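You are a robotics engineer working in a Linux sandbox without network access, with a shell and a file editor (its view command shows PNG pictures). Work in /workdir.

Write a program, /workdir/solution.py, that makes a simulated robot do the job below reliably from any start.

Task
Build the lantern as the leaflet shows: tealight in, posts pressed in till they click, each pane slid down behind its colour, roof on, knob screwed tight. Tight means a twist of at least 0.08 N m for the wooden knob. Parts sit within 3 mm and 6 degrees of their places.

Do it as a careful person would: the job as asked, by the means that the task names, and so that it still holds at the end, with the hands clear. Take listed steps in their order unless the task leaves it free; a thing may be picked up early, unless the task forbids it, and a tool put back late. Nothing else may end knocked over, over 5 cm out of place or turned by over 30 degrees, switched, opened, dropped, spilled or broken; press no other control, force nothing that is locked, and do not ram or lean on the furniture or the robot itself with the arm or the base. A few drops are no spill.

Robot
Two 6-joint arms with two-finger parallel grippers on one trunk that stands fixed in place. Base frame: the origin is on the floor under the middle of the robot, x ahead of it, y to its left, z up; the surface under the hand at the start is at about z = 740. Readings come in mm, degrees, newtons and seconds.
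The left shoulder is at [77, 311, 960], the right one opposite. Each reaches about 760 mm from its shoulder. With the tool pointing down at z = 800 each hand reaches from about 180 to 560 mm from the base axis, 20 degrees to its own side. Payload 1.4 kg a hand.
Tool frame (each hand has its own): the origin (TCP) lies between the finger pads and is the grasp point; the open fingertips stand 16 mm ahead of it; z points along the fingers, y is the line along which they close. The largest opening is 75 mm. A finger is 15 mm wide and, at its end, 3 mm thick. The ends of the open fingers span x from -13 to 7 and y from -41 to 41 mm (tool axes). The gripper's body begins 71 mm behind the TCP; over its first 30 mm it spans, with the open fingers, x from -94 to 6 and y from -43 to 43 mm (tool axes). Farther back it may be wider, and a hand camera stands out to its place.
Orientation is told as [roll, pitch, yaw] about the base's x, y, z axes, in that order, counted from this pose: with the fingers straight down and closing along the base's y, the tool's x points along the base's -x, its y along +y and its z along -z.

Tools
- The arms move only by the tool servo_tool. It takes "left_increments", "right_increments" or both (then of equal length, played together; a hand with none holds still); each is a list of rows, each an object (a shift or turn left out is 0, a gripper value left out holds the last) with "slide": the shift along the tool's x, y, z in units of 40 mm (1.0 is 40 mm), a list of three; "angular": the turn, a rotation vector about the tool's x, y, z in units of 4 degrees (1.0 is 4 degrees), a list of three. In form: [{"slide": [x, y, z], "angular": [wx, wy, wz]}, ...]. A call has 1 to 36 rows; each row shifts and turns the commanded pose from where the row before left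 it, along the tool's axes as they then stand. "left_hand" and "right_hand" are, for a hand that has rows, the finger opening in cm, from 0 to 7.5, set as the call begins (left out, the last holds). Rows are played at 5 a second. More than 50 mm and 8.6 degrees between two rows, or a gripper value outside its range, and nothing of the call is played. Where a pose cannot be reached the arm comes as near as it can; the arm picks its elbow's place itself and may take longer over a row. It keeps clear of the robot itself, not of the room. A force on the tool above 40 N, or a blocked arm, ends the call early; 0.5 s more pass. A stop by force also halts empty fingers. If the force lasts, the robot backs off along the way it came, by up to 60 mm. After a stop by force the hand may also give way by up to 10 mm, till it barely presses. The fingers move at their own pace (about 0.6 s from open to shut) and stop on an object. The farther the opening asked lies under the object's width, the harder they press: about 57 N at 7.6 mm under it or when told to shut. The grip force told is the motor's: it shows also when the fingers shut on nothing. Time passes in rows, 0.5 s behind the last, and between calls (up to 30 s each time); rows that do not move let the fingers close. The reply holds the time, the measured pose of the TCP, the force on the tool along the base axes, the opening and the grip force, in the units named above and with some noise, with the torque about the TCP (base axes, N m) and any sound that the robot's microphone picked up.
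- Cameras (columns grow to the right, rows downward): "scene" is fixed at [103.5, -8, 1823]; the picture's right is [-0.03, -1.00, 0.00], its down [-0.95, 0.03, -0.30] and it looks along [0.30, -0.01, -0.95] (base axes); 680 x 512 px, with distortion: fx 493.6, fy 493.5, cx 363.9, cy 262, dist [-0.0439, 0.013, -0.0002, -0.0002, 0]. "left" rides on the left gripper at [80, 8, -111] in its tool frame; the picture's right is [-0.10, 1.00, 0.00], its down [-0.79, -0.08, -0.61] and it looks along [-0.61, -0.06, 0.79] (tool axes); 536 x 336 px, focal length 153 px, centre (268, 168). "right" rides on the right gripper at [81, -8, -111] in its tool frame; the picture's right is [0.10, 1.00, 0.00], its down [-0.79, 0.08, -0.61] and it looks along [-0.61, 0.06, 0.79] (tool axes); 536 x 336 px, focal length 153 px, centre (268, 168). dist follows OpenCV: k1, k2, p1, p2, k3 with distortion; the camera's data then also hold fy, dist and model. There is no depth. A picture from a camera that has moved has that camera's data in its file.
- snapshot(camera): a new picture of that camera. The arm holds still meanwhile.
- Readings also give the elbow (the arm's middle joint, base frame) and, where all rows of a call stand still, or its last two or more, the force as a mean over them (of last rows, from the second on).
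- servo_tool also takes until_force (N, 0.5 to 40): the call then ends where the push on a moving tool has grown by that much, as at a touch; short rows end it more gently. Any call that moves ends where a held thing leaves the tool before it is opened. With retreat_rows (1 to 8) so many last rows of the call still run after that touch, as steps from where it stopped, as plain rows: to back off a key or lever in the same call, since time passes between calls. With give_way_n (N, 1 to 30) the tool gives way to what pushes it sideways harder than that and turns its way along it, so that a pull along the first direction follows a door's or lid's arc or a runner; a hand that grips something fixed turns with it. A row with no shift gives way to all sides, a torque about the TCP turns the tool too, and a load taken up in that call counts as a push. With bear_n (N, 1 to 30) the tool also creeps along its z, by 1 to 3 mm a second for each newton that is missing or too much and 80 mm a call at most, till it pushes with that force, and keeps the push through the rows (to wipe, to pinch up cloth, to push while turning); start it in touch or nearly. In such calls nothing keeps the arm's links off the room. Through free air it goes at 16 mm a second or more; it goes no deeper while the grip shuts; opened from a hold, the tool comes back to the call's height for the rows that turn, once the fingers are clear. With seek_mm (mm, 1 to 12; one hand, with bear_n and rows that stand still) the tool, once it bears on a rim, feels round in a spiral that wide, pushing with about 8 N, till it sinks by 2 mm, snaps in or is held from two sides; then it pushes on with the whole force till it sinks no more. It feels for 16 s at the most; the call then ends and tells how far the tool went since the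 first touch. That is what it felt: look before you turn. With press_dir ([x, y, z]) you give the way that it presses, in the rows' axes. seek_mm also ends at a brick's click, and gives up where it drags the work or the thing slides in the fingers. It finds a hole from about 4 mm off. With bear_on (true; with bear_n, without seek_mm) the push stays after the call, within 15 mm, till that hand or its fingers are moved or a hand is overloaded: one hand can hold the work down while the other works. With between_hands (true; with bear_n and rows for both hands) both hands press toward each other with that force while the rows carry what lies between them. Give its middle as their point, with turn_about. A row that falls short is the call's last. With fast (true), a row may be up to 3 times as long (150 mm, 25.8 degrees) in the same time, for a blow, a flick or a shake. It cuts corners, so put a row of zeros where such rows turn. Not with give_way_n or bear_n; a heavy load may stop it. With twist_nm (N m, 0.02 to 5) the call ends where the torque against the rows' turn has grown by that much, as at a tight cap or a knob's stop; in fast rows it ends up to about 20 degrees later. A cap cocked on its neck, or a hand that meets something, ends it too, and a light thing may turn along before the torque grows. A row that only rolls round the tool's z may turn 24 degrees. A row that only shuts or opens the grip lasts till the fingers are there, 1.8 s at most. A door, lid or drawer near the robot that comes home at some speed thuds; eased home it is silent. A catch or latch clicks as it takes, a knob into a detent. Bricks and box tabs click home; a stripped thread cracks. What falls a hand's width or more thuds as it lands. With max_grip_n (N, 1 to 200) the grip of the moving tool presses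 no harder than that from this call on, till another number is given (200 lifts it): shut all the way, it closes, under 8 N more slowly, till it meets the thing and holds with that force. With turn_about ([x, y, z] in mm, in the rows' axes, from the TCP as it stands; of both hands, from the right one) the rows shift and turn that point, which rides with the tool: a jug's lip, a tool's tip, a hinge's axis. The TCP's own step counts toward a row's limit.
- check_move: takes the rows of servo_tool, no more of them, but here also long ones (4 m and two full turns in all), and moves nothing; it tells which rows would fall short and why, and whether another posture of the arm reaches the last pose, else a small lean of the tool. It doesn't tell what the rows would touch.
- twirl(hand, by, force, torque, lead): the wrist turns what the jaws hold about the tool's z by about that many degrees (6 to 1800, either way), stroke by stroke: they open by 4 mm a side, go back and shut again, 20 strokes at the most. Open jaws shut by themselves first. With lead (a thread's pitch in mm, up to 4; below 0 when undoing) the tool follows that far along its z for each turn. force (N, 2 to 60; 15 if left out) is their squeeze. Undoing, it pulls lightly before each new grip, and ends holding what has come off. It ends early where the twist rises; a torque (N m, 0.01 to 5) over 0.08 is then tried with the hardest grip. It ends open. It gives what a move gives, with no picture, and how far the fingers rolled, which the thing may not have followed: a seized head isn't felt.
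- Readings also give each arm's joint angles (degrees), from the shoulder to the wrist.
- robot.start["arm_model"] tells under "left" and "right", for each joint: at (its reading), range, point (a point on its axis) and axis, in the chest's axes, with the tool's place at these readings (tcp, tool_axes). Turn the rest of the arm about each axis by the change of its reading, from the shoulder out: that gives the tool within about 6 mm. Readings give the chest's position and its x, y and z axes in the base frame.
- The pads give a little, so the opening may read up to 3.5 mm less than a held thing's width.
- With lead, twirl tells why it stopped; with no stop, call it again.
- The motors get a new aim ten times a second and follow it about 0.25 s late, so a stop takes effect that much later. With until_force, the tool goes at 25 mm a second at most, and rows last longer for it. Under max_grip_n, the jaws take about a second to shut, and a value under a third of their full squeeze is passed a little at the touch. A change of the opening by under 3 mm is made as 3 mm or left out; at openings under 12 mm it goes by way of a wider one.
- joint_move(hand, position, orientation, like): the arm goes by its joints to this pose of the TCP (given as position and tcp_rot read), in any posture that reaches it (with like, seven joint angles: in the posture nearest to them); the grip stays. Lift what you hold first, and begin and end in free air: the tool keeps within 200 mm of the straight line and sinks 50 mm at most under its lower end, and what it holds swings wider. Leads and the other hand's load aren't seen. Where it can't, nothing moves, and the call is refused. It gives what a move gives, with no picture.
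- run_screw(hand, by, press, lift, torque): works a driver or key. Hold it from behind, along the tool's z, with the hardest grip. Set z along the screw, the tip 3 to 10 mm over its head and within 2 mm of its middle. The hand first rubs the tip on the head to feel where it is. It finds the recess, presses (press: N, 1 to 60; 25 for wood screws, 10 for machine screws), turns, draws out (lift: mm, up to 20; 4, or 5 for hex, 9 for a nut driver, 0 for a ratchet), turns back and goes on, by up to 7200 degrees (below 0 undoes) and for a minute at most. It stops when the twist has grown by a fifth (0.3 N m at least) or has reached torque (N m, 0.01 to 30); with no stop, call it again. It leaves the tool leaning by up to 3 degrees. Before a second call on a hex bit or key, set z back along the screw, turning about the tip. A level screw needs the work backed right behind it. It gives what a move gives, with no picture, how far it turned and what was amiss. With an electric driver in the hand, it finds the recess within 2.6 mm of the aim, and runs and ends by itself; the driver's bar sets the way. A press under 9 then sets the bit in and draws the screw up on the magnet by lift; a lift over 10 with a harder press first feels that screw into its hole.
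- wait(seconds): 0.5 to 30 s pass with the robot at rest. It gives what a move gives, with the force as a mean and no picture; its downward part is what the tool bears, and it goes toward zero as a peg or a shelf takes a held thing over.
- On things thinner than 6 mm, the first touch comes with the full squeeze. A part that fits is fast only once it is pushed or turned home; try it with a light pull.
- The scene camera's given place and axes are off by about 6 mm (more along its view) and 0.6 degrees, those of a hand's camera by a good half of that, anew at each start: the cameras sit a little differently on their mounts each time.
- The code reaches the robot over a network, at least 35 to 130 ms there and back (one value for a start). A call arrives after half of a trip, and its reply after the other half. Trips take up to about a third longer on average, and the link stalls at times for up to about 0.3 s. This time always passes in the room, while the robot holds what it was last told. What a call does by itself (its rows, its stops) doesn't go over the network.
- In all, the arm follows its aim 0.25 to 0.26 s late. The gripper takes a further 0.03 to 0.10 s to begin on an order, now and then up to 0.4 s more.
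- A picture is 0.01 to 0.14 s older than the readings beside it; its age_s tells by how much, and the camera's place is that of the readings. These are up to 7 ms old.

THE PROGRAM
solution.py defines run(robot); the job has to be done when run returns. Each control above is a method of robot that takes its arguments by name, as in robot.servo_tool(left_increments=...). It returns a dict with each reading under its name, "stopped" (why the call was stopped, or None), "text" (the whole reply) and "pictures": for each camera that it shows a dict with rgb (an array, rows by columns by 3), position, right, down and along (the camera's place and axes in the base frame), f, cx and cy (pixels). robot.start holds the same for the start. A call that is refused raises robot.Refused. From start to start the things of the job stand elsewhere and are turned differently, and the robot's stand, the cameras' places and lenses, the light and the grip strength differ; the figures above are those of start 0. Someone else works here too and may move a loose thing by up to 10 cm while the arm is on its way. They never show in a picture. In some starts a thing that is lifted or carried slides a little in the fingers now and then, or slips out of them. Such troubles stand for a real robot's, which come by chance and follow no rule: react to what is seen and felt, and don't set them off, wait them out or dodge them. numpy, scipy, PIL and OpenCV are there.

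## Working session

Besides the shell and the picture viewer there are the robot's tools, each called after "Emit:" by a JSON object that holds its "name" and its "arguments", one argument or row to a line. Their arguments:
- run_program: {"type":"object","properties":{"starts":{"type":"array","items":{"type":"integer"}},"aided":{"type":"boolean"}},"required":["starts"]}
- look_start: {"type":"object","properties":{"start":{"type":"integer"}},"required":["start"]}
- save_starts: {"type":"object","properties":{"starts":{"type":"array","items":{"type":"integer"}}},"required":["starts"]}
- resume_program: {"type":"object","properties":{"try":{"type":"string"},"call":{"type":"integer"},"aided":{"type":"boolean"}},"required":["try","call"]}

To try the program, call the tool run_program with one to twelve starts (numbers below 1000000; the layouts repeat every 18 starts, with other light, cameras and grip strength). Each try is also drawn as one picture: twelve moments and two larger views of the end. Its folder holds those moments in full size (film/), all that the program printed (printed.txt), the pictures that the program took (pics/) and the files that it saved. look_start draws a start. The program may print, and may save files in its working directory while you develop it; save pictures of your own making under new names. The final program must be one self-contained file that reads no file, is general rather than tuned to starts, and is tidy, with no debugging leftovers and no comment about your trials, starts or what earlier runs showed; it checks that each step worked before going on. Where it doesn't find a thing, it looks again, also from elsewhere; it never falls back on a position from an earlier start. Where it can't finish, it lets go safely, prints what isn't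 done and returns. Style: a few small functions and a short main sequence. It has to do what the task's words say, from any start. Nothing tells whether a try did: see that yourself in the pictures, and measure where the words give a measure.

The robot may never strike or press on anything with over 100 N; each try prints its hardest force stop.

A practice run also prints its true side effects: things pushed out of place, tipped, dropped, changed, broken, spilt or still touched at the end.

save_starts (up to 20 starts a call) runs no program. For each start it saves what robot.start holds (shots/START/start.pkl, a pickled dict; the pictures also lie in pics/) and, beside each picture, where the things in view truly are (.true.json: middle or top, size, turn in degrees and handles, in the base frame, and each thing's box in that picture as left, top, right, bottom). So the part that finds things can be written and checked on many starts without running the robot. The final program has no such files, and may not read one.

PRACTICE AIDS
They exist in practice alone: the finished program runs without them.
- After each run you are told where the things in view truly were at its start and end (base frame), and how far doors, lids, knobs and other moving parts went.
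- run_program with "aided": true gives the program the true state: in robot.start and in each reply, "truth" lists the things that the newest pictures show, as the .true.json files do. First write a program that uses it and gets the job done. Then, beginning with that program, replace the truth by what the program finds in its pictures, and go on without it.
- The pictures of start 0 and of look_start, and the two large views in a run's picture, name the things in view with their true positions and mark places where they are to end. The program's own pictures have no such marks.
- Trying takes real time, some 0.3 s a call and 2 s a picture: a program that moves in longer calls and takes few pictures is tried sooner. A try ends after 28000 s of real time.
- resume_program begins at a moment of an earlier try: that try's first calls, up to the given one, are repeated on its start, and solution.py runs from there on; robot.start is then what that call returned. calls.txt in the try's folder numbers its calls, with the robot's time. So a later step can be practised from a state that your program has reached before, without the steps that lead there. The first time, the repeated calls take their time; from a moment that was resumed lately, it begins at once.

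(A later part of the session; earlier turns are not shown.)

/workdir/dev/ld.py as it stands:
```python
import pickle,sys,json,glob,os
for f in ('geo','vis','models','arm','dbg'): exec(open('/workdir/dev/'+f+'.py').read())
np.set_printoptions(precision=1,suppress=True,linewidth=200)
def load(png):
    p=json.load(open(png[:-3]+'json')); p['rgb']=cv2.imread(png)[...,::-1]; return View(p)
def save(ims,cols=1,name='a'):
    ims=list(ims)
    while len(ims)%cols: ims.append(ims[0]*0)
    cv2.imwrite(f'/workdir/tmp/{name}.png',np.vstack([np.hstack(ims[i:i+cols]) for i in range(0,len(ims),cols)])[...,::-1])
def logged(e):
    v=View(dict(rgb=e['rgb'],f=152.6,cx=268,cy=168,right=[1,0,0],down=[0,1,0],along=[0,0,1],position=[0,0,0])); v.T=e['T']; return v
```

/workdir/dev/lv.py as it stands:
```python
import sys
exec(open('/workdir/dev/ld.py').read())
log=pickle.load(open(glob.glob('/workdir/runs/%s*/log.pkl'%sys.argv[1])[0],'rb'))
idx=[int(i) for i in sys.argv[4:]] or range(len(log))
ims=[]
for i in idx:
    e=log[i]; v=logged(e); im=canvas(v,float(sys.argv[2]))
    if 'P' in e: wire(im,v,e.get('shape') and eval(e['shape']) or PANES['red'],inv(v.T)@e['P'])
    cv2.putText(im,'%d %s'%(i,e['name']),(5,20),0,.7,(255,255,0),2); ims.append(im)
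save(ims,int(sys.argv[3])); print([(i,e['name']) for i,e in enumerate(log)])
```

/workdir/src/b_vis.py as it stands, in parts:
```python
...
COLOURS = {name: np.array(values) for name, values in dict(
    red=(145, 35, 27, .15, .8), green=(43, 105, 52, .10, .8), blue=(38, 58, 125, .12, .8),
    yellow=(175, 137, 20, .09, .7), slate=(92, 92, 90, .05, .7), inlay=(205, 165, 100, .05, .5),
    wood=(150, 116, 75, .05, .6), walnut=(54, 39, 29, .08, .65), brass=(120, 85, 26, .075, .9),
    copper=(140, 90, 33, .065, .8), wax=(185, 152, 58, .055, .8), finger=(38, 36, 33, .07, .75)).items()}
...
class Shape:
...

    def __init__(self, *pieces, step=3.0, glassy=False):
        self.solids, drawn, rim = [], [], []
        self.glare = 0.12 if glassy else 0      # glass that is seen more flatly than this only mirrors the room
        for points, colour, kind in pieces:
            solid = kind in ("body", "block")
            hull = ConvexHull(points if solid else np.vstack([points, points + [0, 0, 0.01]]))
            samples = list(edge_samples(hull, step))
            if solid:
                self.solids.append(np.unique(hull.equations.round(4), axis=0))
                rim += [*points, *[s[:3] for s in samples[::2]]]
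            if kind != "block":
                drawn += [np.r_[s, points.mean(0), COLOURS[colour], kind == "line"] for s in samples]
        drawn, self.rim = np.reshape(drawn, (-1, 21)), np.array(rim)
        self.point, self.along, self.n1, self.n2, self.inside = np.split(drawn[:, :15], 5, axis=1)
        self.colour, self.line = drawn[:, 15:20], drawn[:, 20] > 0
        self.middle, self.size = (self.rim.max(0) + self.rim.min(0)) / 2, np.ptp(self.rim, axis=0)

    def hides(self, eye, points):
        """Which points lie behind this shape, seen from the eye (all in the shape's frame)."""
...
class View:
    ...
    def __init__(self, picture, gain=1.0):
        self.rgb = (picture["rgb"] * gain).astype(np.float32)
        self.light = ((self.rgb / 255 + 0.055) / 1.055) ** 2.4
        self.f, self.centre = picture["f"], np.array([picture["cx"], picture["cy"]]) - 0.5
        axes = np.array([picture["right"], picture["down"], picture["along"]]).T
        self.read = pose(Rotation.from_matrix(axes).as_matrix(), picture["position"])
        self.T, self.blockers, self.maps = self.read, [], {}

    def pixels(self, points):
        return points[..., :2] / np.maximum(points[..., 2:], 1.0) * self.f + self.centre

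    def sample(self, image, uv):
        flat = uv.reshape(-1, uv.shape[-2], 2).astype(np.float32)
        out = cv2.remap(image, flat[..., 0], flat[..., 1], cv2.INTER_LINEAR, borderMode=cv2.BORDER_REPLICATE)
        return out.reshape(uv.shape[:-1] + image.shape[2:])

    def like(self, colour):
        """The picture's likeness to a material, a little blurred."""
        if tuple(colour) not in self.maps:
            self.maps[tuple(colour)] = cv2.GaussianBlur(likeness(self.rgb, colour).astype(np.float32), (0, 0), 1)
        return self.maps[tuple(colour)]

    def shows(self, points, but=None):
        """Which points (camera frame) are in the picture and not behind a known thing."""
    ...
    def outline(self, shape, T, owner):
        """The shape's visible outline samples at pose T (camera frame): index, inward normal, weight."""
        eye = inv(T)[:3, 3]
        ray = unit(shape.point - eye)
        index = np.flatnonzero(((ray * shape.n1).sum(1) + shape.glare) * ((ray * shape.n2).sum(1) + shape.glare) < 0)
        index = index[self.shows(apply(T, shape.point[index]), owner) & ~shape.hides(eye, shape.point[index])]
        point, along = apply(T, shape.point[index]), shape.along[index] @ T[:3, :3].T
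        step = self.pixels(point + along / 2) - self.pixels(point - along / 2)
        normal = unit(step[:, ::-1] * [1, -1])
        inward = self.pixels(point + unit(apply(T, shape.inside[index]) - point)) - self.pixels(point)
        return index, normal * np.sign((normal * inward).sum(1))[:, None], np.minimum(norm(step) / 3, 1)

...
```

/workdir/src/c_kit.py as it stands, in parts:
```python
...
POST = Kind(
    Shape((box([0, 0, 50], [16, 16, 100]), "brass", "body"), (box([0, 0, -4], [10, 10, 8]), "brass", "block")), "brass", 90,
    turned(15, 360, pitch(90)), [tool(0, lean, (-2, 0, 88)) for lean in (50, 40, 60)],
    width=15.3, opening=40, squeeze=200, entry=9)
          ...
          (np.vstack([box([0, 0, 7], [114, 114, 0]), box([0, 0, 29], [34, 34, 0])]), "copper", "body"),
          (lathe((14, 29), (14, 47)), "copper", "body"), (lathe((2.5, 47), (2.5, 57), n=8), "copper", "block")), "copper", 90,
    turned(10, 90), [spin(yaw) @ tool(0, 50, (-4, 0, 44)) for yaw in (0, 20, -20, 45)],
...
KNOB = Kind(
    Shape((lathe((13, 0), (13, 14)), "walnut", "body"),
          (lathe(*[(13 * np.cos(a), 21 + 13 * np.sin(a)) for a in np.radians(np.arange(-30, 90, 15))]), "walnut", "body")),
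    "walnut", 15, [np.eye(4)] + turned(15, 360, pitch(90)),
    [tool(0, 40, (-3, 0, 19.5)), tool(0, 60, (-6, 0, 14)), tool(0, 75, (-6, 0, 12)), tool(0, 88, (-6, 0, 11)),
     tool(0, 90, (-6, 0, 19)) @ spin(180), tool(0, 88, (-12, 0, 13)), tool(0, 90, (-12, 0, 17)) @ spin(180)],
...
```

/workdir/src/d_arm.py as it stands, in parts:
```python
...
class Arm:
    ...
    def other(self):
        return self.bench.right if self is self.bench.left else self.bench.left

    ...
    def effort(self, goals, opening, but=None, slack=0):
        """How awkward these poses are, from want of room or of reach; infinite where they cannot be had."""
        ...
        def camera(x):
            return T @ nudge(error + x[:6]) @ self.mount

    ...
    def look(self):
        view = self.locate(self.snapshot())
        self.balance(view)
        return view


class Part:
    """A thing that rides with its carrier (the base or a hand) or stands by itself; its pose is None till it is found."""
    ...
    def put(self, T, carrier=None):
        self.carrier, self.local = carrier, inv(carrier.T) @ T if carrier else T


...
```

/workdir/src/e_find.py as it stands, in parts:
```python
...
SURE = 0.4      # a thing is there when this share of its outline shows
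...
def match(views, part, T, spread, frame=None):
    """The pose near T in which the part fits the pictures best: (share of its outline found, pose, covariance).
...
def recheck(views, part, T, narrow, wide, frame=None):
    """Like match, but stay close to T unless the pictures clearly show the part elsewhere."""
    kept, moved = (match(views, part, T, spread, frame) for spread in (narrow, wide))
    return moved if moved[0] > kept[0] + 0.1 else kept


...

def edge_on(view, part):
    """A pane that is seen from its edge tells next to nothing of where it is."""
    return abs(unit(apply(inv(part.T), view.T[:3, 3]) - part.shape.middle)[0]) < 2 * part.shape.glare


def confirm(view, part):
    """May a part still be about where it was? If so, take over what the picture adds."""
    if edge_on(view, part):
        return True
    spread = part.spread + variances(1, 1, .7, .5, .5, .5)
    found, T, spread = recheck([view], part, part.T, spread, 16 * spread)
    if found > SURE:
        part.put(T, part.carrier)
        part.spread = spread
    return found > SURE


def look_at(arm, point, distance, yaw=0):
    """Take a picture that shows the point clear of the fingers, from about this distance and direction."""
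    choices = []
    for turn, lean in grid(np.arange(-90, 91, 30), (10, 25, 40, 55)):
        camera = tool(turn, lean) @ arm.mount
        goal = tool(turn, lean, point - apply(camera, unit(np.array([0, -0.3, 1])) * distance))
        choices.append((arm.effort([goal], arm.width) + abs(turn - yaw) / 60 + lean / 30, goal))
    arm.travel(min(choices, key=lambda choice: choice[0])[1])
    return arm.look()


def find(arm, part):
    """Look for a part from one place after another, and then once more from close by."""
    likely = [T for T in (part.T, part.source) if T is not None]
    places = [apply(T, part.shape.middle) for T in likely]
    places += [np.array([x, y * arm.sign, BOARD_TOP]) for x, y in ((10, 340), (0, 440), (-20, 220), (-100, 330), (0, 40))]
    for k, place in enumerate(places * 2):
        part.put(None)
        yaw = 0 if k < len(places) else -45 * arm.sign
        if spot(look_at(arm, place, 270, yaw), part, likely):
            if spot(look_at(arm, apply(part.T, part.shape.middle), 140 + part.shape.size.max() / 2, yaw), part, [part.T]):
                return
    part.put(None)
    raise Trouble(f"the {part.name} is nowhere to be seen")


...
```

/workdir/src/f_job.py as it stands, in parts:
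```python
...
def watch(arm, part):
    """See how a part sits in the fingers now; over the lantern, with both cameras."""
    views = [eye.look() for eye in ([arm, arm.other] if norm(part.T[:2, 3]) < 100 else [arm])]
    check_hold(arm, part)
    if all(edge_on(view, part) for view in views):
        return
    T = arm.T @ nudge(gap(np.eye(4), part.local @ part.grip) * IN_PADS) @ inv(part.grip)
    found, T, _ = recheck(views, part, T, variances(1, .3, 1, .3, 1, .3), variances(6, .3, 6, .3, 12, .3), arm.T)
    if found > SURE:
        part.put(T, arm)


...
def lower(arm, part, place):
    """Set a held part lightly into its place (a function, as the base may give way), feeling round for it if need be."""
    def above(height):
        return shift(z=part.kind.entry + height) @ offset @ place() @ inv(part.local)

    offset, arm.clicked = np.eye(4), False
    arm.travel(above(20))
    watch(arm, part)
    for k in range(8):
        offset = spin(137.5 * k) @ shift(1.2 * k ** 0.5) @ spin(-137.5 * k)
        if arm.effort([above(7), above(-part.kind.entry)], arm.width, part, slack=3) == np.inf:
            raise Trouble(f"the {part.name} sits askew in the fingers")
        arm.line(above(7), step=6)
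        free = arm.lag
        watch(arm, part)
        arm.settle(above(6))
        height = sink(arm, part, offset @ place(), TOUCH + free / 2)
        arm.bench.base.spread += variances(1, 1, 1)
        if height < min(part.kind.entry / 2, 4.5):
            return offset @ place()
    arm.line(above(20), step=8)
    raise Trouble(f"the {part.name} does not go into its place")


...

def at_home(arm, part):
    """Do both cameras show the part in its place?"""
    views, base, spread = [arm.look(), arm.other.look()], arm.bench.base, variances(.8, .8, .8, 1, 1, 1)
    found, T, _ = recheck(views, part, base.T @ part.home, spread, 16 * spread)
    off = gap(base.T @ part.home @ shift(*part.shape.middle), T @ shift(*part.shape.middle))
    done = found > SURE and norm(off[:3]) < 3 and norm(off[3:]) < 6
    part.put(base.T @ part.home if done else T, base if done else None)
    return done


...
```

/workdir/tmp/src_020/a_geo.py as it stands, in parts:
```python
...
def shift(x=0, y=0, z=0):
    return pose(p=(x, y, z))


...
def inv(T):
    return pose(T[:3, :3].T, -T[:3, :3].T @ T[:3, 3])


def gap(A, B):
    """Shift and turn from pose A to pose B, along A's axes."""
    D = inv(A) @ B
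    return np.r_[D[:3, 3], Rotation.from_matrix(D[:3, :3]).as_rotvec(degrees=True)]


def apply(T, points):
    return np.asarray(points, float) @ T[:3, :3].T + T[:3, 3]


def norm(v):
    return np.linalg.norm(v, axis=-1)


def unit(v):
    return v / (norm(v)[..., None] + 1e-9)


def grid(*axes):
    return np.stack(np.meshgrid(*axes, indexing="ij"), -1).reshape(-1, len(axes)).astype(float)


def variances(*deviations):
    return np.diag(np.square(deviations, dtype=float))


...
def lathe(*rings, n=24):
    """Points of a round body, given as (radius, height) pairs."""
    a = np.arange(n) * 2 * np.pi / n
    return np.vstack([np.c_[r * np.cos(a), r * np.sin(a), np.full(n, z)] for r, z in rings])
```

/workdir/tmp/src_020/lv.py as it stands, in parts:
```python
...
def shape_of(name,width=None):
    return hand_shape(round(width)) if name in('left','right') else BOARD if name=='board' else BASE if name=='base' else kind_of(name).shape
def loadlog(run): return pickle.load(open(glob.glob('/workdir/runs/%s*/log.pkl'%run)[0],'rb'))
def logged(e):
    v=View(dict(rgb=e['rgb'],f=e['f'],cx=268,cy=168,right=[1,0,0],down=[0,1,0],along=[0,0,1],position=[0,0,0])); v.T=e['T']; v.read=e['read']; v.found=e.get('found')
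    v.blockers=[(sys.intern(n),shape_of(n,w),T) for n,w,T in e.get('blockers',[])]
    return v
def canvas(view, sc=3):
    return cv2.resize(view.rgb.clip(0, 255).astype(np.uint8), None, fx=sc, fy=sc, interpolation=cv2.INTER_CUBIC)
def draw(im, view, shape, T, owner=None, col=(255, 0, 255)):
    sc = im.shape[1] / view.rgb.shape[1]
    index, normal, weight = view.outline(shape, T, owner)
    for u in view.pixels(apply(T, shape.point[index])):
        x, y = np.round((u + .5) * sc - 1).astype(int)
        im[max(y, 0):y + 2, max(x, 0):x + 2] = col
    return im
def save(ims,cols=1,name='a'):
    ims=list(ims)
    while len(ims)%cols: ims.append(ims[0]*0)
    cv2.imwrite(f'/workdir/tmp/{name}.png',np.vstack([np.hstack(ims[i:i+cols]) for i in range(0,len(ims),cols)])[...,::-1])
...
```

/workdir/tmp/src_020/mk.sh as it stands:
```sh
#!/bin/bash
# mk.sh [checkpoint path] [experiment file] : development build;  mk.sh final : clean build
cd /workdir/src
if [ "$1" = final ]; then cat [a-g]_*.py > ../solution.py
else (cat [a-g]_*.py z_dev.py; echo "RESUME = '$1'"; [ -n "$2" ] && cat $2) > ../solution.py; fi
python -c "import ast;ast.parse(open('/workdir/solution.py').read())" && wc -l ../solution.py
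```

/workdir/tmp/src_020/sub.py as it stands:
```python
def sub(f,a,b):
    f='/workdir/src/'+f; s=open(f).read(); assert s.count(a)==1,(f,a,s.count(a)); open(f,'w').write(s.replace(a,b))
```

```bash
cd /workdir/src; python - <<'EOF'
exec(open('/workdir/src/sub.py').read())
sub('f_job.py', '''def at_home(arm, part):
    """Do both cameras show the part in its place?"""
    views, base, spread = [arm.look(), arm.other.look()], arm.bench.base, variances(.8, .8, .8, 1, 1, 1)
    found, T, _ = recheck(views, part, base.T @ part.home, spread, 16 * spread)
    off = gap(base.T @ part.home @ shift(*part.shape.middle), T @ shift(*part.shape.middle))
    done = found > SURE and norm(off[:3]) < 3 and norm(off[3:]) < 6
    part.put(base.T @ part.home if done else T, base if done else None)
    return done
''', '''def fills(view, pane, T):
    """Does the pane's colour fill its face at this pose? Between the posts its edges are hidden."""
    face = apply(inv(view.T) @ T, grid([0], np.arange(-30, 31, 5), np.arange(8, 95, 5)))
    face = view.pixels(face[view.shows(face, pane)])
    return len(face) > 80 and np.mean(view.sample(view.like(COLOURS[pane.kind.colour]), face) > 0.3) > 0.45


def at_home(arm, part):
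    """Do the cameras show the part in its place? For a post, the click has told already."""
    views, base, spread = [arm.look(), arm.other.look()], arm.bench.base, variances(.8, .8, .8, 1, 1, 1)
    T = home = base.T @ part.home
    done = part.kind is POST or part.shape.glare and any(fills(view, part, home) for view in views)
    if not done:
        found, T, _ = recheck(views, part, home, spread, 16 * spread)
        off = gap(home @ shift(*part.shape.middle), T @ shift(*part.shape.middle))
        done = found > SURE and norm(off[:3]) < 3 and norm(off[3:]) < 6
    part.put(home if done else T, base if done else None)
    return done
''')
sub('f_job.py', "TOUCH + free / 2)", "TOUCH + max(free / 2, -0.5))")
sub('e_find.py', '''def edge_on(view, part):
    """A pane that is seen from its edge tells next to nothing of where it is."""
    return abs(unit(apply(inv(part.T), view.T[:3, 3]) - part.shape.middle)[0]) < 2 * part.shape.glare
''', '''def edge_on(camera, part):
    """A pane that is seen from its edge tells next to nothing of where it is."""
    return abs(unit(apply(inv(part.T), camera[:3, 3]) - part.shape.middle)[0]) < 2 * part.shape.glare
''')
sub('e_find.py', "    if edge_on(view, part):", "    if edge_on(view.T, part):")
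sub('f_job.py', "if all(edge_on(view, part) for view in views):", "if all(edge_on(view.T, part) for view in views):")
sub('e_find.py', '''def look_at(arm, point, distance, yaw=0):''', '''def look_at(arm, part, point, distance, yaw):''')
sub('e_find.py', '''        choices.append((arm.effort([goal], arm.width) + abs(turn - yaw) / 60 + lean / 30, goal))
''', '''        flat = part.local is not None and edge_on(goal @ arm.mount, part)
        choices.append((arm.effort([goal], arm.width) + abs(turn - yaw) / 60 + lean / 30 + 9 * flat, goal))
''')
sub('e_find.py', "look_at(arm, place, 270, yaw)", "look_at(arm, part, place, 270, yaw)")
sub('e_find.py', "look_at(arm, apply(part.T,", "look_at(arm, part, apply(part.T,")
EOF
cat ../tmp/stop.py; ./mk.sh /workdir/runs/024_start2/cp_328.pkl ../tmp/stop.py
```

```text
_install, _tries = install, []
def install(arm, part):
    _tries.append(part)
    if _tries.count(part) > 2: raise RuntimeError("enough")
    return _install(arm, part)
_find = find
def find(arm, part):
    try: return _find(arm, part)
    except Trouble as t: raise RuntimeError(t)
1272 ../solution.py
```

Emit:
{"name": "resume_program", "arguments": {
  "try": "024_start2",
  "call": 328,
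  "aided": true
}}

```text
start 2: the program ran to its end; ended at 480 s after 120 calls; force stops 0; side effects: none; picture: runs/027_start2/film.png
truly, at the start (base frame, mm): beeswax tealight middle [510.0, -380.0, 756.0], turned -113.0 degrees; red glass pane middle [442.0, -265.0, 798.0], turned -90.0 degrees; blue glass pane middle [542.0, -150.0, 798.0], turned -90.0 degrees; yellow glass pane middle [442.0, -155.0, 798.0], turned -90.0 degrees; green glass pane middle [542.0, -260.0, 798.0], turned -90.0 degrees; lantern roof middle [434.0, 234.0, 777.0], turned -61.0 degrees; grooved lantern post middle [553.0, 325.0, 807.0], turned -90.0 degrees; grooved lantern post middle [553.0, 265.0, 807.0], turned -90.0 degrees; grooved lantern post middle [553.0, 205.0, 807.0], turned -90.0 degrees; grooved lantern post middle [553.0, 145.0, 807.0], turned -90.0 degrees; wooden knob middle [505.0, 380.0, 766.0], turned -90.0 degrees; purple moon cloth middle [418.0, 605.0, 763.0], its own corners [[350.0, 643.0, 740.0], [337.0, 532.0, 741.0], [557.0, 514.0, 740.0], [476.0, 714.0, 740.0]], 38% lying open; slate lantern base middle [485.0, 10.0, 759.0], turned -90.0 degrees; lantern board middle [485.0, 10.0, 752.0], turned -90.0 degrees
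truly, at the end (base frame, mm): red glass pane middle [442.0, 10.0, 818.0], turned -90.0 degrees; blue glass pane middle [486.0, -34.0, 818.0], turned -180.0 degrees; green glass pane middle [486.0, 54.0, 818.0], turned -180.0 degrees; lantern roof middle [486.0, 9.0, 891.0], turned -90.0 degrees; grooved lantern post middle [442.0, 54.0, 814.0], turned -90.0 degrees; grooved lantern post middle [442.0, -34.0, 814.0], turned -90.0 degrees; grooved lantern post middle [530.0, 54.0, 814.0], turned -90.0 degrees; grooved lantern post middle [530.0, -34.0, 814.0], turned -90.0 degrees; wooden knob middle [506.0, 380.0, 766.0], turned -90.0 degrees; purple moon cloth middle [418.0, 605.0, 763.0], its own corners [[350.0, 643.0, 740.0], [337.0, 532.0, 741.0], [557.0, 514.0, 740.0], [476.0, 714.0, 740.0]], 38% lying open; slate lantern base middle [486.0, 10.0, 759.0], turned -90.0 degrees; lantern board middle [486.0, 10.0, 752.0], turned -90.0 degrees; lantern leaflet middle [724.0, 57.0, 873.0], turned -92.0 degrees
] base [0.1 0.5 0.3]
[448 480s]    spot knob 35 True [ 20.9 370.7 -20.7  -0.5  -1.3  15.7] [76.6 27.4 33.4 34.6 33.3 35.9 32.6]
Traceback (most recent call last):
  File "solution.py", line 1256, in run
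    _run(robot)
    ~~~~^^^^^^^
  File "solution.py", line 1141, in run
    insist(arm, parts.pop(0))
    ~~~~~~^^^^^^^^^^^^^^^^^^^
  File "solution.py", line 1173, in g
    r = f(*a, **k)
  File "solution.py", line 1118, in insist
    install(arm, part)
    ~~~~~~~^^^^^^^^^^^
  File "solution.py", line 1267, in install
    if _tries.count(part) > 2: raise RuntimeError("enough")
                               ^^^^^^^^^^^^^^^^^^^^^^^^^^^^
RuntimeError: enough

[448 480s] END cpu 19 wall 270
```

```bash
cd /workdir; grep -v -E "swing [lr] " runs/027_start2/printed.txt | cut -c1-200 | sed -n '28,130p'
```

```text
[358 379s]       sink [ 1.  -0.2 39.2] [ 0.  -0.2  0.1] lag [ 0.  -1.4  2.2] limit 5.0 F [-1.7 -2.9  0.9]
[359 380s]       sink [ 0.9 -0.1 14.4] [ 0.1 -0.1  0.1] lag [ 0.4 -1.5  2.5] limit 5.0 F [-0.3  0.8  3.7]
[360 382s]       sink [0.6 0.8 4.1] [ 0.1 -0.1  0.3] lag [ 0.5 -0.6  2.7] limit 5.0 F [-0.8 -0.8  1.9]
[361 383s]       sink [0.1 1.1 0.9] [ 0.1 -0.1  0.2] lag [0.3 0.2 3. ] limit 5.0 F [-4.1 -5.9  0. ]
[362 384s]       sink [ 0.   0.6 -2.3] [-0.1 -0.   0.2] lag [0.3 0.7 3.3] limit 5.0 F [0.3 0.2 1.9]
[363 385s]       sink [ 1.1 -0.2 -3.4] [-0.1  0.1  0. ] lag [1.5 0.5 5.7] limit 5.0 F [-5.3 -5.6  5.4]
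[365 388s]     fingers r 24 -> 24.1 0.0
[367 389s]     look r 8 0.91 jump [ 0.3  0.5  0.1 -0.1  0.1 -0.1] base [ 0.1 -0.2  0.7]
[368 389s]     look l 9 0.75 jump [-0.1 -0.   0.1  0.   0.  -0. ] base [0.1 0.1 0.3]
[368 389s] ===== roof 9
[368 389s]     swing lack 0.19 2 [  5.6 -20.7 134.5]
[372 398s]     look l 10 0.74 jump [-0.9 -1.2 -0.3  0.3  0.1  0. ] base [-0.2 -0.   0.2]
[372 398s]    spot roof 10 True [-51.  224.  -19.2   0.1   0.   28.7] [82.7 82.8 83.1 82.8 82.8 82.8]
[374 400s]     look l 11 0.72 jump [ 0.5  0.3 -0.   0.1  0.   0.1] base [-0.2 -0.2  0.1]
[374 400s]    spot roof 11 True [-51.1 224.9 -18.3   0.   -0.1  28.5] [77.5 78.6 79.9 78.1 75.3 61.4 77.9]
[374 400s]   plan roof 1.0 yaw 29 lean 50 -> yaw 0 lean 50 cpu 5
[374 400s]     swing lack 0.31 2 [-45.9 218.9  56.6]
[377 404s]     look l 12 0.67 jump [-0.4  1.8 -0.1  0.   0.2 -0.2] base [-0.2 -0.4  0.3]
[377 404s]      confirm roof [12] 0.57 (0.57 0.58) moved [-1.6  0.4 -0.1 -0.6 -0.3  0.4] | est [-52.7 225.3  10. ] true [-51. 224.   8.] tilt 0
[379 406s]     look l 13 0.75 jump [-0.6  0.3 -0.3  0.1 -0.  -0. ] base [-0.2 -0.5  0.4]
[379 406s]      confirm roof [13] 0.43 (0.43 0.44) moved [-0.5 -1.1 -0.2  0.7  0.3 -0.1] | est [-53.2 224.1   9.8] true [-51. 224.   8.] tilt 0
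[381 407s]     look l 14 0.64 jump [ 0.8  0.1 -0.3 -0.  -0.1  0. ] base [-0.3 -0.8  0.5]
[381 407s]      confirm roof [14] 0.44 (0.44 0.45) moved [-2.3  0.2 -1.2 -0.   3.   2.2] | est [-55.5 224.3   8.6] true [-51. 224.   8.] tilt 0
[384 409s]     settled [ 0.7 -0.   0.1] [-0.   0.1  0.2] lag [ 1.5 -1.9  0.9]
[385 411s]     fingers l 0 -> 28.9 57.1
[387 413s]     look l 15 0.61 jump [ 0.4 -0.3  0.1  0.1  0.1  0. ] base [-0.1 -0.7  0.5]
[387 413s]      watch roof [15] 0.41 (0.41 0.43) moved [-0.4 -0.   3.2 -0.5  2.6  0.4] | est [-56.5 224.1  39. ] true [-52. 224.  40.] tilt 1
[387 413s]     swing lack 1.41 2 [ -4.6  70.  130.3]
[387 413s]     swing lack 1.33 3 [ -9.7 111.8 136.4]
[387 413s]     swing lack 0.77 3 [-13.1 138.6 133.7]
[387 413s]     swing lack 1.11 3 [-46.4 106.8 139.8]
[387 413s]     swing lack 0.68 3 [-37.4 134.  146. ]
[387 413s]     swing lack 0.58 3 [-11.8 144.6 146.2]
[387 413s]     swing lack 0.87 3 [-92.8  98.6 151.9]
[387 413s]     swing lack 1.26 3 [-31.1 103.7 125. ]
[387 413s]     swing lack 0.61 3 [-11.1 153.7 136.3]
[387 413s]     swing lack 0.39 4 [-21.6 171.6 133.9]
[387 413s]     swing lack 0.28 4 [-19.9 175.4 143.5]
[387 413s]     swing lack 0.34 4 [-54.6 161.4 152.6]
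[387 413s]     swing lack 0.17 4 [-43.7 176.1 147.4]
[391 418s]     look l 16 0.76 jump [ 0.7 -0.4 -0.3  0.1  0.1  0.2] base [-0.1 -0.7  0.5]
[392 418s]     look r 17 0.77 jump [-0.6  0.8  1.2  0.1 -0.   0.1] base [ 0.1 -1.2  0.1]
[392 418s]      watch roof [16, 17] 0.35 (0.35 0.36) moved [-0.1 -0.3  1.6 -0.3  0.8  0.5] | est [ -8.3   3.1 143.4] true [ -7.   2. 146.] tilt 4
[394 420s]     look l 18 0.80 jump [-0.2 -0.2 -0.2  0.  -0.  -0.1] base [ 0.1 -1.2  0.1]
[395 420s]     look r 19 0.78 jump [-0.1  0.   0.3  0.1  0.   0. ] base [ 0.1 -1.5  0. ]
[395 420s]      watch roof [18, 19] 0.33 (0.33 0.34) moved [-0.1 -0.1  1.3 -0.4  0.7  0.5] | est [ -4.7   0.4 131.5] true [ -3.  -1. 135.] tilt 4
[398 423s]     settled [ 0.5 -0.7  0.4] [0.2 0.  0.1] lag [-3.6  1.  -3.5]
[399 424s]       sink [ 1.  -0.4  9.9] [0.3 0.  0.1] lag [-2.8  0.5 -2.4] limit 5.0 F [-0.6  2.6 -0.4]
[400 425s]       sink [ 3.3 -0.2  8.2] [ 0.  -0.6  0.3] lag [-0.4  0.4 -0.8] limit 5.0 F [ 3.9 -2.4  0.8]
[401 426s]       sink [ 3.7 -0.2  7.5] [ 0.  -1.2  0.4] lag [1.5 0.2 2. ] limit 5.0 F [ 1.9 -2.6  0.8]
[402 427s]       sink [ 3.8 -0.5  6.3] [-0.  -0.9  0.3] lag [ 3.7 -0.2  4.3] limit 5.0 F [-3.2  4.1  1.1]
[403 428s]       sink [ 3.9 -1.9  4.9] [-0.3 -1.2 -0. ] lag [ 5.7 -1.8  6.3] limit 5.0 F [ 4.  -3.8  4. ]
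[405 429s]     look l 20 0.80 jump [-0.1  0.5  0.4 -0.2 -0.1 -0.1] base [ 0.1 -1.5  0. ]
[406 429s]     look r 21 0.76 jump [-0.  -0.   0.1  0.   0.   0. ] base [ 0.3 -1.9 -0.1]
[406 429s]      watch roof [20, 21] 0.39 (0.39 0.34) moved [-2.8 -0.1 -0.1 -0.4  0.8  0.9] | est [ -2.    2.2 132.2] true [  0.   2. 132.] tilt 1
[408 432s]     settled [-0.4 -0.1 -0.2] [-0.1  0.2  0.2] lag [-3.1  1.8 -4.8]
[409 432s]       sink [ 0.7  0.1 10.3] [-0.2  0.2 -0.2] lag [-2.1  2.1 -2.8] limit 5.0 F [-0.4 -1.1  0.6]
[410 434s]       sink [-0.1 -1.7  6.6] [-0.   0.3 -0.1] lag [-2.3  0.3 -3. ] limit 5.0 F [-0.7  2.1  0.2]
[411 435s]       sink [ 1.4 -0.3  4. ] [-0.1 -0.4  0.1] lag [-1.3  0.6 -2.2] limit 5.0 F [ 1.2 -2.2  2.1]
[412 436s]       sink [1.8 0.3 3.5] [ 0.1 -0.7  0.2] lag [-0.4  0.8  0.8] limit 5.0 F [ 1.4 -2.9  4. ]
[413 437s]       sink [2.8 0.9 2.3] [ 0.1 -1.3  0.1] lag [1.  1.6 3. ] limit 5.0 F [-0.9 -3.7  8.3]
[414 438s]       sink [2.8 0.6 1.8] [ 0.1 -1.1  0. ] lag [2.3 1.8 6. ] limit 5.0 F [-9.3  3.3  7.4]
[416 442s]     fingers l 55 -> 54.8 0.1
[418 443s]     look l 22 0.76 jump [ 0.4 -0.6 -0.5  0.2  0.1  0.1] base [ 0.3 -1.9 -0.1]
[419 443s]     look r 23 0.78 jump [ 0. -0.  0.  0.  0.  0.] base [ 0.4 -1.9 -0.2]
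[419 443s]      at_home roof [22, 23] 0.46 (0.46 0.46) moved [-0.3  2.3  0.1  0.3  0.5  0.5] | est [  0.1   0.4 122.6] true [  1.  -1. 122.] tilt 0
[419 443s] ===== knob 10
[419 443s]     swing lack 0.55 2 [  5.3  20.1 171.5]
[422 448s]     look l 24 0.78 jump [-0.1  1.4 -0.4 -0.2  0.1 -0.2] base [ 0.2 -1.5 -0.1]
[422 448s]    spot knob 24 False None [28.5 39.1 37.  34.5 35.2 32.4]
[424 450s]     look l 25 0.87 jump [ 0.7  1.7 -0.4  0.2  0.   0. ] base [ 0.1 -1.2 -0. ]
[424 450s]    spot knob 25 True [ 20.5 372.1 -20.5  -0.1  -0.2   0.3] [40.7 40.6 38.1 29.5 68.5 30.5]
[426 452s]     look l 26 0.76 jump [-0.9 -2.3  0.6  0.1 -0.   0. ] base [-0.2 -1.   0.1]
[426 452s]    spot knob 26 True [ 20.3 371.  -20.4  -0.1  -1.    1.7] [78.8 32.6 23.5 31.7 34.5 33.6 42.3]
[426 452s]   plan knob 2.9 yaw -13 lean 41 -> yaw 15 lean 40 cpu 13
[428 456s]     look l 27 0.65 jump [0.2 0.1 0.3 0.1 0.1 0.1] base [-0.2 -0.9  0.2]
[428 456s]      confirm knob [27] 0.46 (0.46 0.49) moved [ 0.3  0.6 -0.5 -0.1  0.  -0.1] | est [ 20.3 371.7  -4.1] true [ 21. 370.  -3.] tilt 0
[430 458s]     look l 28 0.74 jump [-0.3  0.6 -0.   0.1  0.  -0.1] base [-0.3 -0.9  0.2]
[430 458s]      confirm knob [28] 0.39 (0.39 0.48) moved [ 0.1  0.3  0.1 -0.1 -0.  -0.2] | est [ 20.3 372.   -4. ] true [ 21. 370.  -3.] tilt 0
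the knob is not where it was; trying again
[434 463s]     look l 29 0.76 jump [-0.4  0.1  0.   0.  -0.  -0.1] base [ 0.2 -0.2 -0. ]
[434 463s]    spot knob 29 True [ 20.8 370.6 -20.8  -0.1  -0.8 -13.2] [68.5 68.3 47.9 50.6 50.3 46.5 41.9 42.5]
[436 465s]     look l 30 0.81 jump [ 0.   1.   0.5  0.1 -0.  -0. ] base [-0.   0.2  0.1]
[436 465s]    spot knob 30 True [ 21.  370.8 -20.8   0.3  -1.  -14.1] [78.7 31.3 32.5 42.2 33.  35.2 34.8]
[436 465s]   plan knob 3.1 yaw 16 lean 41 -> yaw 15 lean 40 cpu 16
[438 469s]     look l 31 0.85 jump [ 0.6 -0.5  0.3  0.1  0.1  0. ] base [-0.   0.2  0.1]
[438 469s]      confirm knob [31] 0.47 (0.47 0.47) moved [-0.4  1.2 -0.4  0.  -0.  -0.1] | est [ 20.3 371.9  -4.4] true [ 21. 370.  -3.] tilt 0
[440 471s]     look l 32 0.93 jump [-0.5  0.1 -0.2 -0.  -0.   0. ] base [-0.   0.2  0.1]
[440 471s]      confirm knob [32] 0.47 (0.47 0.46) moved [-0.2  0.8  0.3  0.   0.1 -0.3] | est [ 20.1 372.7  -4.1] true [ 21. 370.  -3.] tilt 0
[442 472s]     look l 33 0.92 jump [-0.3  0.1 -0.1  0.1  0.1 -0. ] base [-0.   0.2  0.1]
[442 472s]      confirm knob [33] 0.31 (0.21 0.31) moved [-10.4  -3.2   1.7  -1.7  -1.3  -5. ] | est [  9.8 369.5  -2.4] true [ 21. 370.  -3.] tilt 0
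the knob is not where it was; trying again
[446 477s]     look l 34 0.76 jump [-0.2 -0.6  0.3  0.  -0.   0.1] base [0.3 0.3 0.1]
[446 477s]    spot knob 34 True [ 20.6 371.4 -20.9  -0.1  -1.4  15.5] [73.1 72.7 36.2 42.8 58.2 51.9 43.1 30.6]
[448 480s]     look l 35 0.80 jump [-0.2  0.7  0.2 -0.  -0.  -0. ] base [0.1 0.5 0.3]
[448 480s]    spot knob 35 True [ 20.9 370.7 -20.7  -0.5  -1.3  15.7] [76.6 27.4 33.4 34.6 33.3 35.9 32.6]
Traceback (most recent call last):
  File "solution.py", line 1256, in run
    _run(robot)
    ~~~~^^^^^^^
  File "solution.py", line 1141, in run
    insist(arm, parts.pop(0))
    ~~~~~~^^^^^^^^^^^^^^^^^^^
```

```bash
cd /workdir; python src/lv.py 027_start2 1.3 3 12 13 14 15 16 17 20 21 22 27 28 33
```

```text
(no output)
```

View /workdir/tmp/a.png

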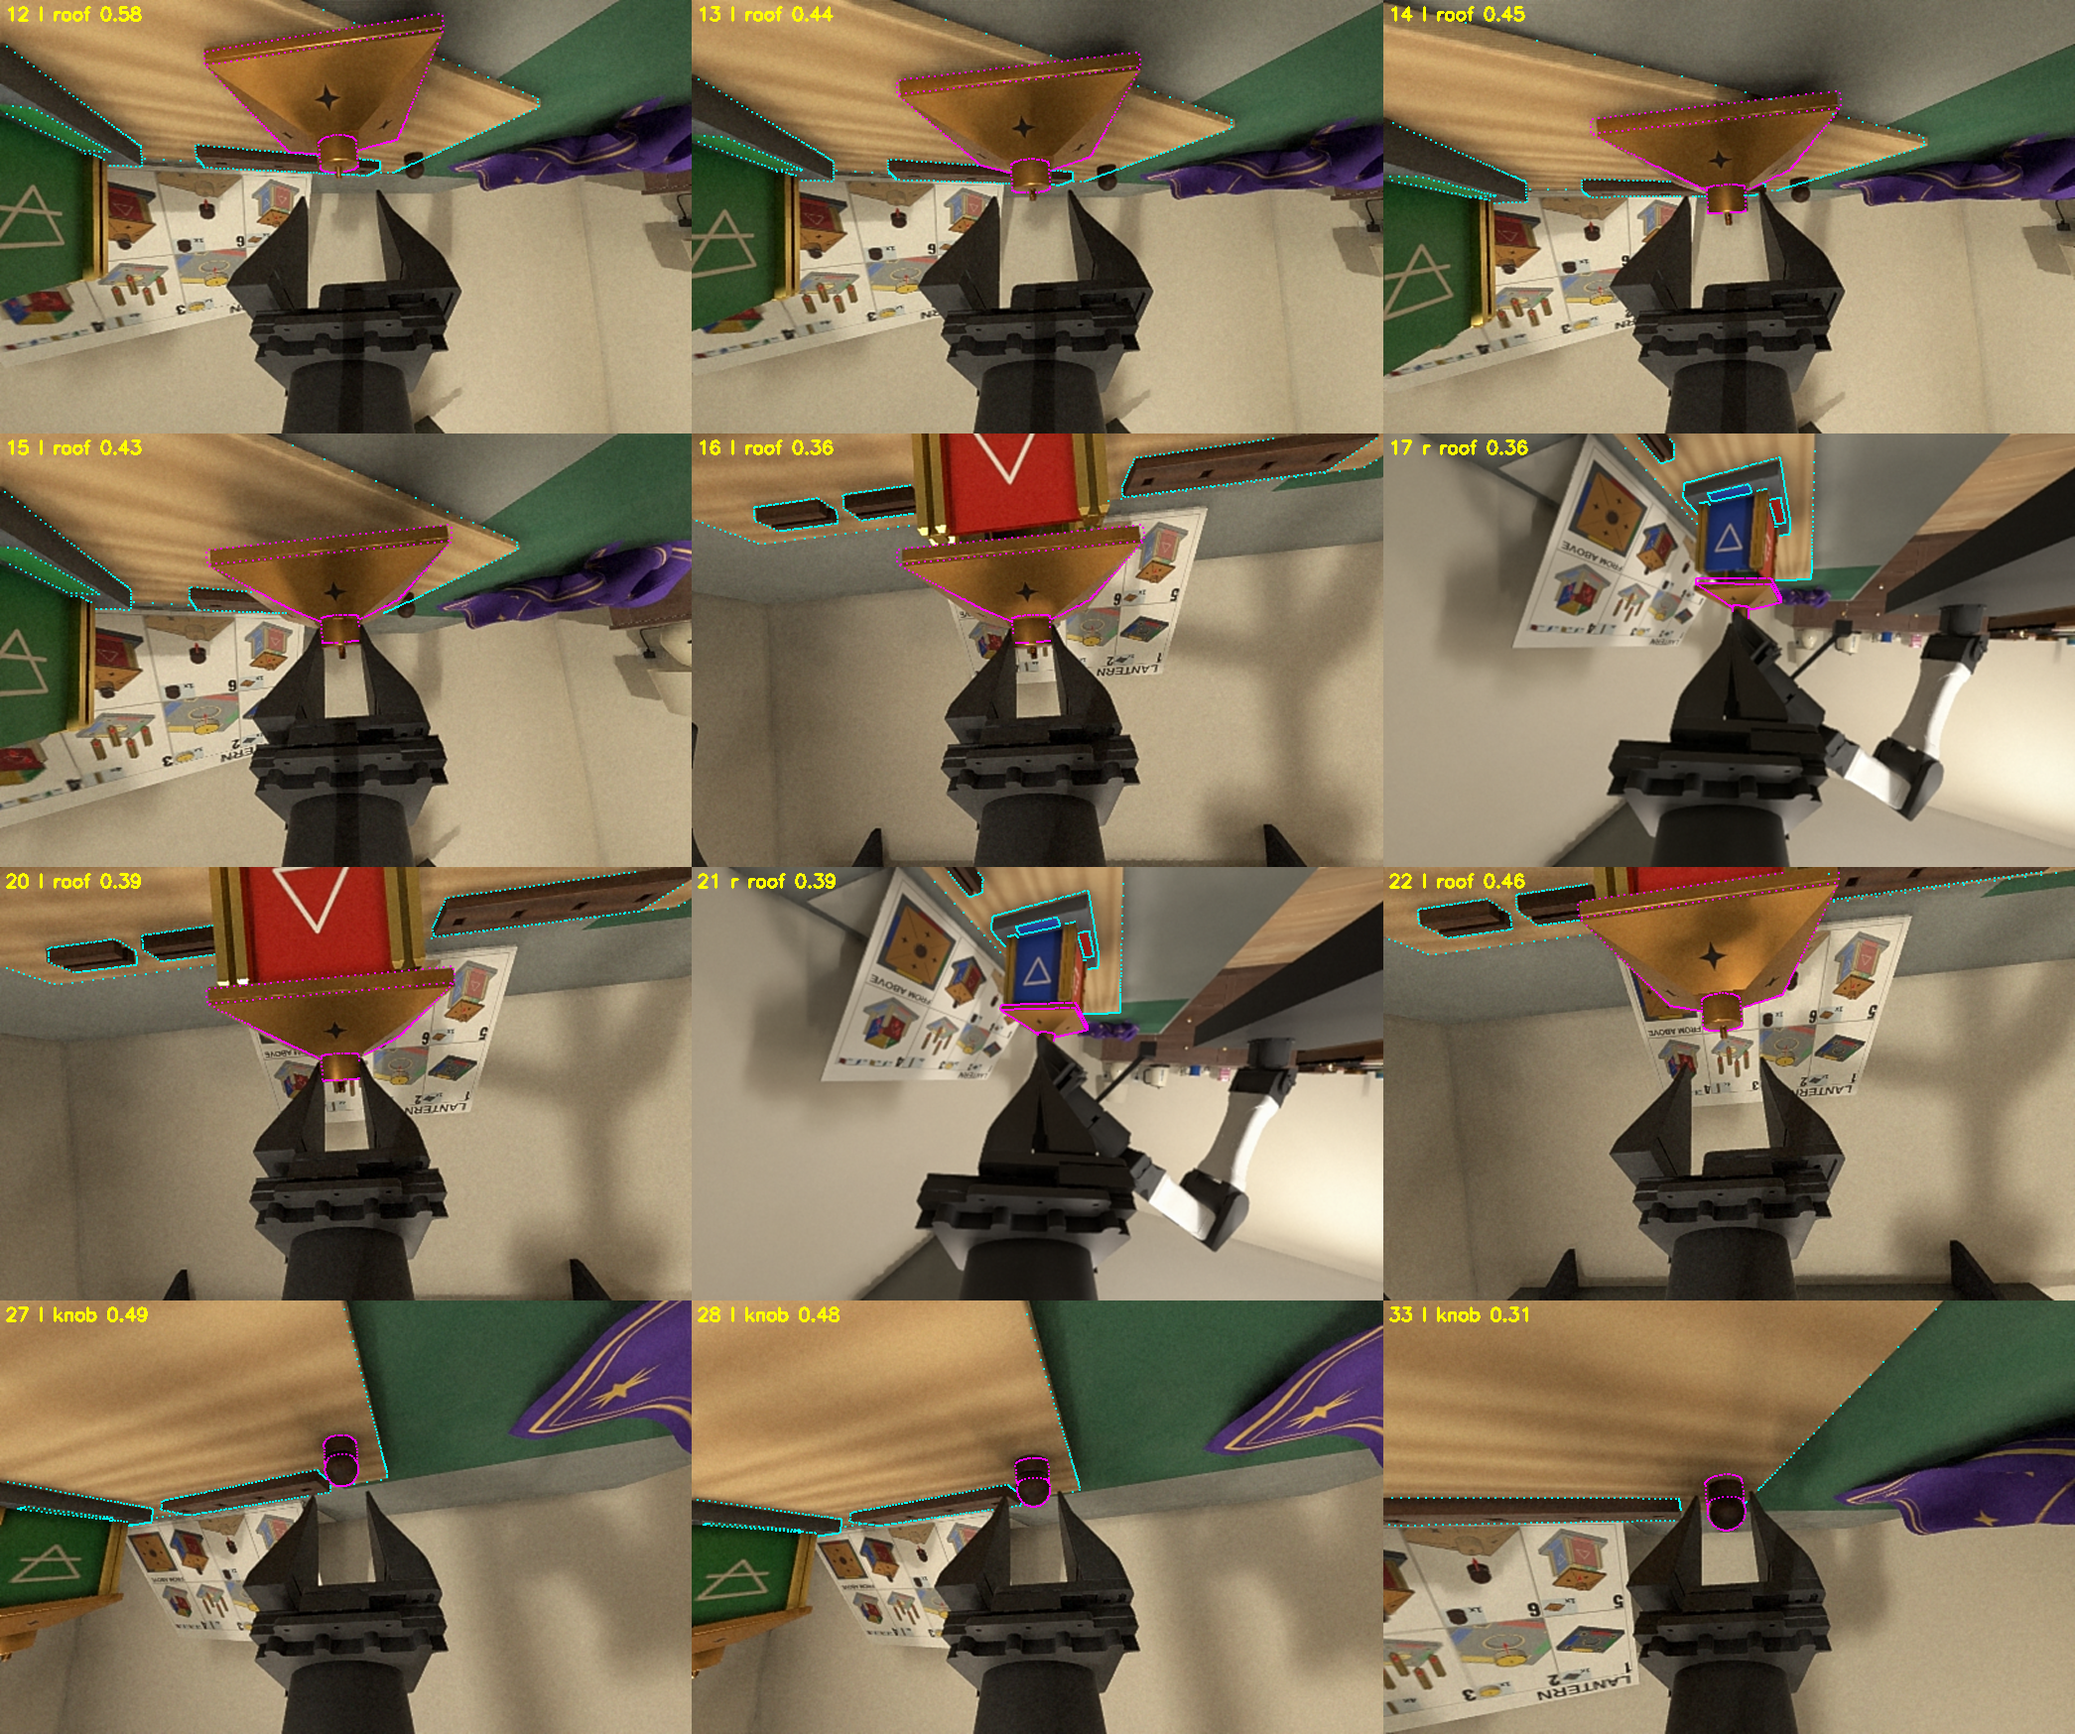

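```bash
cd /workdir; cat > tmp/z.py <<'EOF'
import sys; sys.argv=['x']
exec(open('/workdir/src/lv.py').read())
log=loadlog('027_start2'); ims=[]
for i in (26,30,31,32,33):
    e=log[i]; v=logged(e); v.blockers=[b for b in v.blockers if b[0]!='knob']
    T=shift(20.8,370.5,-20); c=v.pixels(apply(inv(v.T)@T,KNOB.shape.middle)); sc=7; r=28
    x,y=(c*sc).astype(int)
    im=(255*(canvas(v,sc)/255.)**.6).astype(np.uint8); draw(im,v,KNOB.shape,inv(v.T)@T,None)
    ims.append(im[y-r*sc:y+r*sc,x-r*sc:x+r*sc]); print(i,v.T[:3,3],v.rgb[int(c[1])-3:int(c[1])+3,int(c[0])-3:int(c[0])+3].mean((0,1)), e['gain'])
save(ims,5)
EOF
python tmp/z.py
```

```text
26 [-57.4 376.5 135.4] [67.1 49.5 36.3] [1.1 1.1 1.1]
30 [-58.1 376.3 134.7] [69.7 52.8 39.6] [1.1 1.1 1.1]
31 [-118.   341.7   67.7] [40.3 26.2 14.1] [1.1 1.1 1.1]
32 [-116.7  343.8   50.9] [38.9 23.6 12.4] [1.1 1.1 1.1]
33 [-118.4  344.4   32.9] [31.7 18.4  8.7] [1.1 1.1 1.1]
```

View /workdir/tmp/a.png

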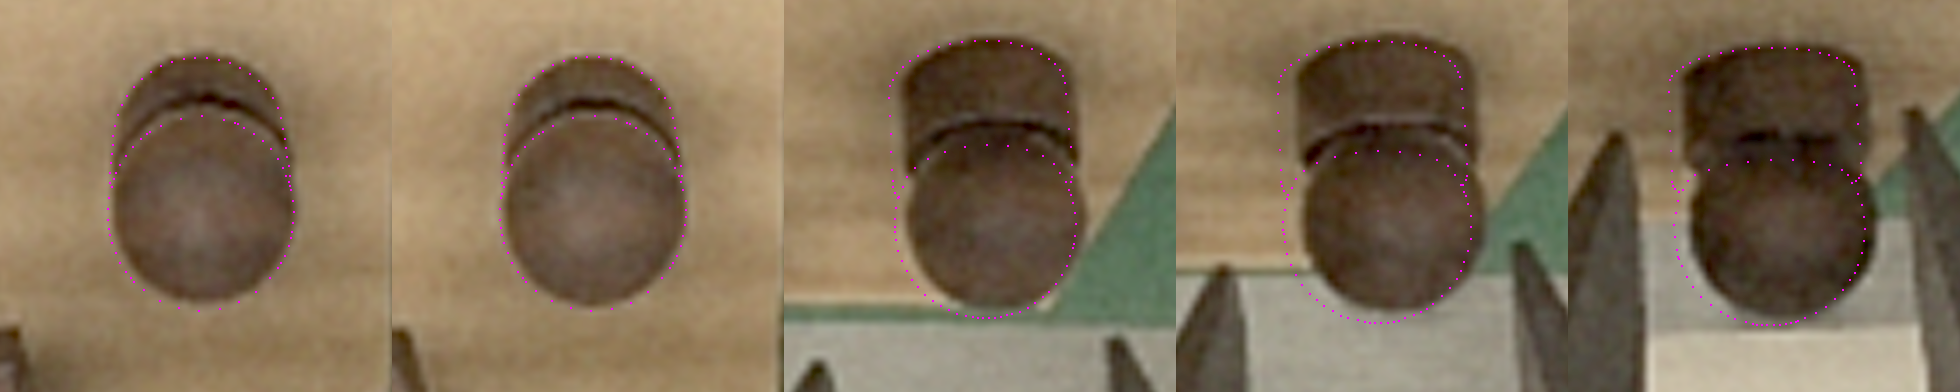

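```bash
cd /workdir/src; python - <<'EOF'
exec(open('/workdir/src/sub.py').read())
sub('b_vis.py', '''    def __init__(self, *pieces, step=3.0, glassy=False):
        self.solids, drawn, rim = [], [], []
''', '''    def __init__(self, *pieces, step=3.0, glassy=False, plain=False):
        self.solids, drawn, rim = [], [], []
        self.plain = plain                      # all of one colour: no edge shows against the shape itself
''')
sub('b_vis.py', '''        point, along = apply(T, shape.point[index]), shape.along[index] @ T[:3, :3].T
''', '''        if shape.plain:
            across = unit(np.cross(ray[index], shape.along[index]))
            across *= np.sign((across * (shape.point - shape.inside)[index]).sum(1))[:, None]
            index = index[~shape.hides(eye, eye + 3 * (shape.point[index] + across - eye))]
        point, along = apply(T, shape.point[index]), shape.along[index] @ T[:3, :3].T
''')
sub('c_kit.py', '''(lathe((2.5, 47), (2.5, 57), n=8), "copper", "block")), "copper", 90,''', '''(lathe((2.5, 47), (2.5, 57), n=8), "copper", "block"), plain=True),
    "copper", 90,''')
sub('c_kit.py', '''np.radians(np.arange(-30, 90, 15))]), "walnut", "body")),''', '''np.radians(np.arange(-30, 90, 15))]), "walnut", "body"),
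          plain=True),''')
EOF
cd /workdir; cat > tmp/re.py <<'EOF'
import sys; sys.argv=['x']
exec(open('/workdir/src/lv.py').read())
def redo(run,name,shape=None):
    log=loadlog(run); done=set()
    for i,e in enumerate(log):
        ms=[m for m in e['marks'] if m['name']==name]
        if len(ms)!=2 or i in done: continue
        idx=[i]+([i+1] if i+1<len(log) and log[i+1]['marks'] and log[i+1]['marks'][0]['T0'] is ms[0]['T0'] else []); done|=set(idx)
        views=[logged(log[k]) for k in idx]
        for v in views: v.blockers=[b for b in v.blockers if b[0]!=name]
        p=Part(name,shape or shape_of(name),ms[0]['T0']); out=[]
        for m in ms:
            f,T,_=match(views,p,m['T0'],m['spread'],m['frame']); out.append('%.2f->%.2f %s %s'%(m['found'],f,apply(T,p.shape.middle),np.degrees(T[:2,2])))
        t=[t for t in e['truth'] if name in t['name']]
        print(idx,out,(np.array(t[0]['centre'])-[485,10,769],t[0]['tilt']) if t else '')
if __name__=='__main__':
    redo('027_start2','roof')
    for c in ((54,39,29,.08,.65),(47,32,21,.09,.75)):
        COLOURS['walnut']=np.array(c); KNOB.shape.colour[:]=c; redo('027_start2','knob')
EOF
python tmp/re.py
```

```text
Traceback (most recent call last):
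  File "/workdir/tmp/re.py", line 2, in <module>
    exec(open('/workdir/src/lv.py').read())
  File "<string>", line 2, in <module>
  File "/workdir/tmp/re.py", line 2, in <module>
    exec(open('/workdir/src/lv.py').read())
  File "<string>", line 2, in <module>
AttributeError: module 're' has no attribute 'compile' (consider renaming '/workdir/tmp/re.py' since it has the same name as the standard library module named 're' and prevents importing that standard library module)
```

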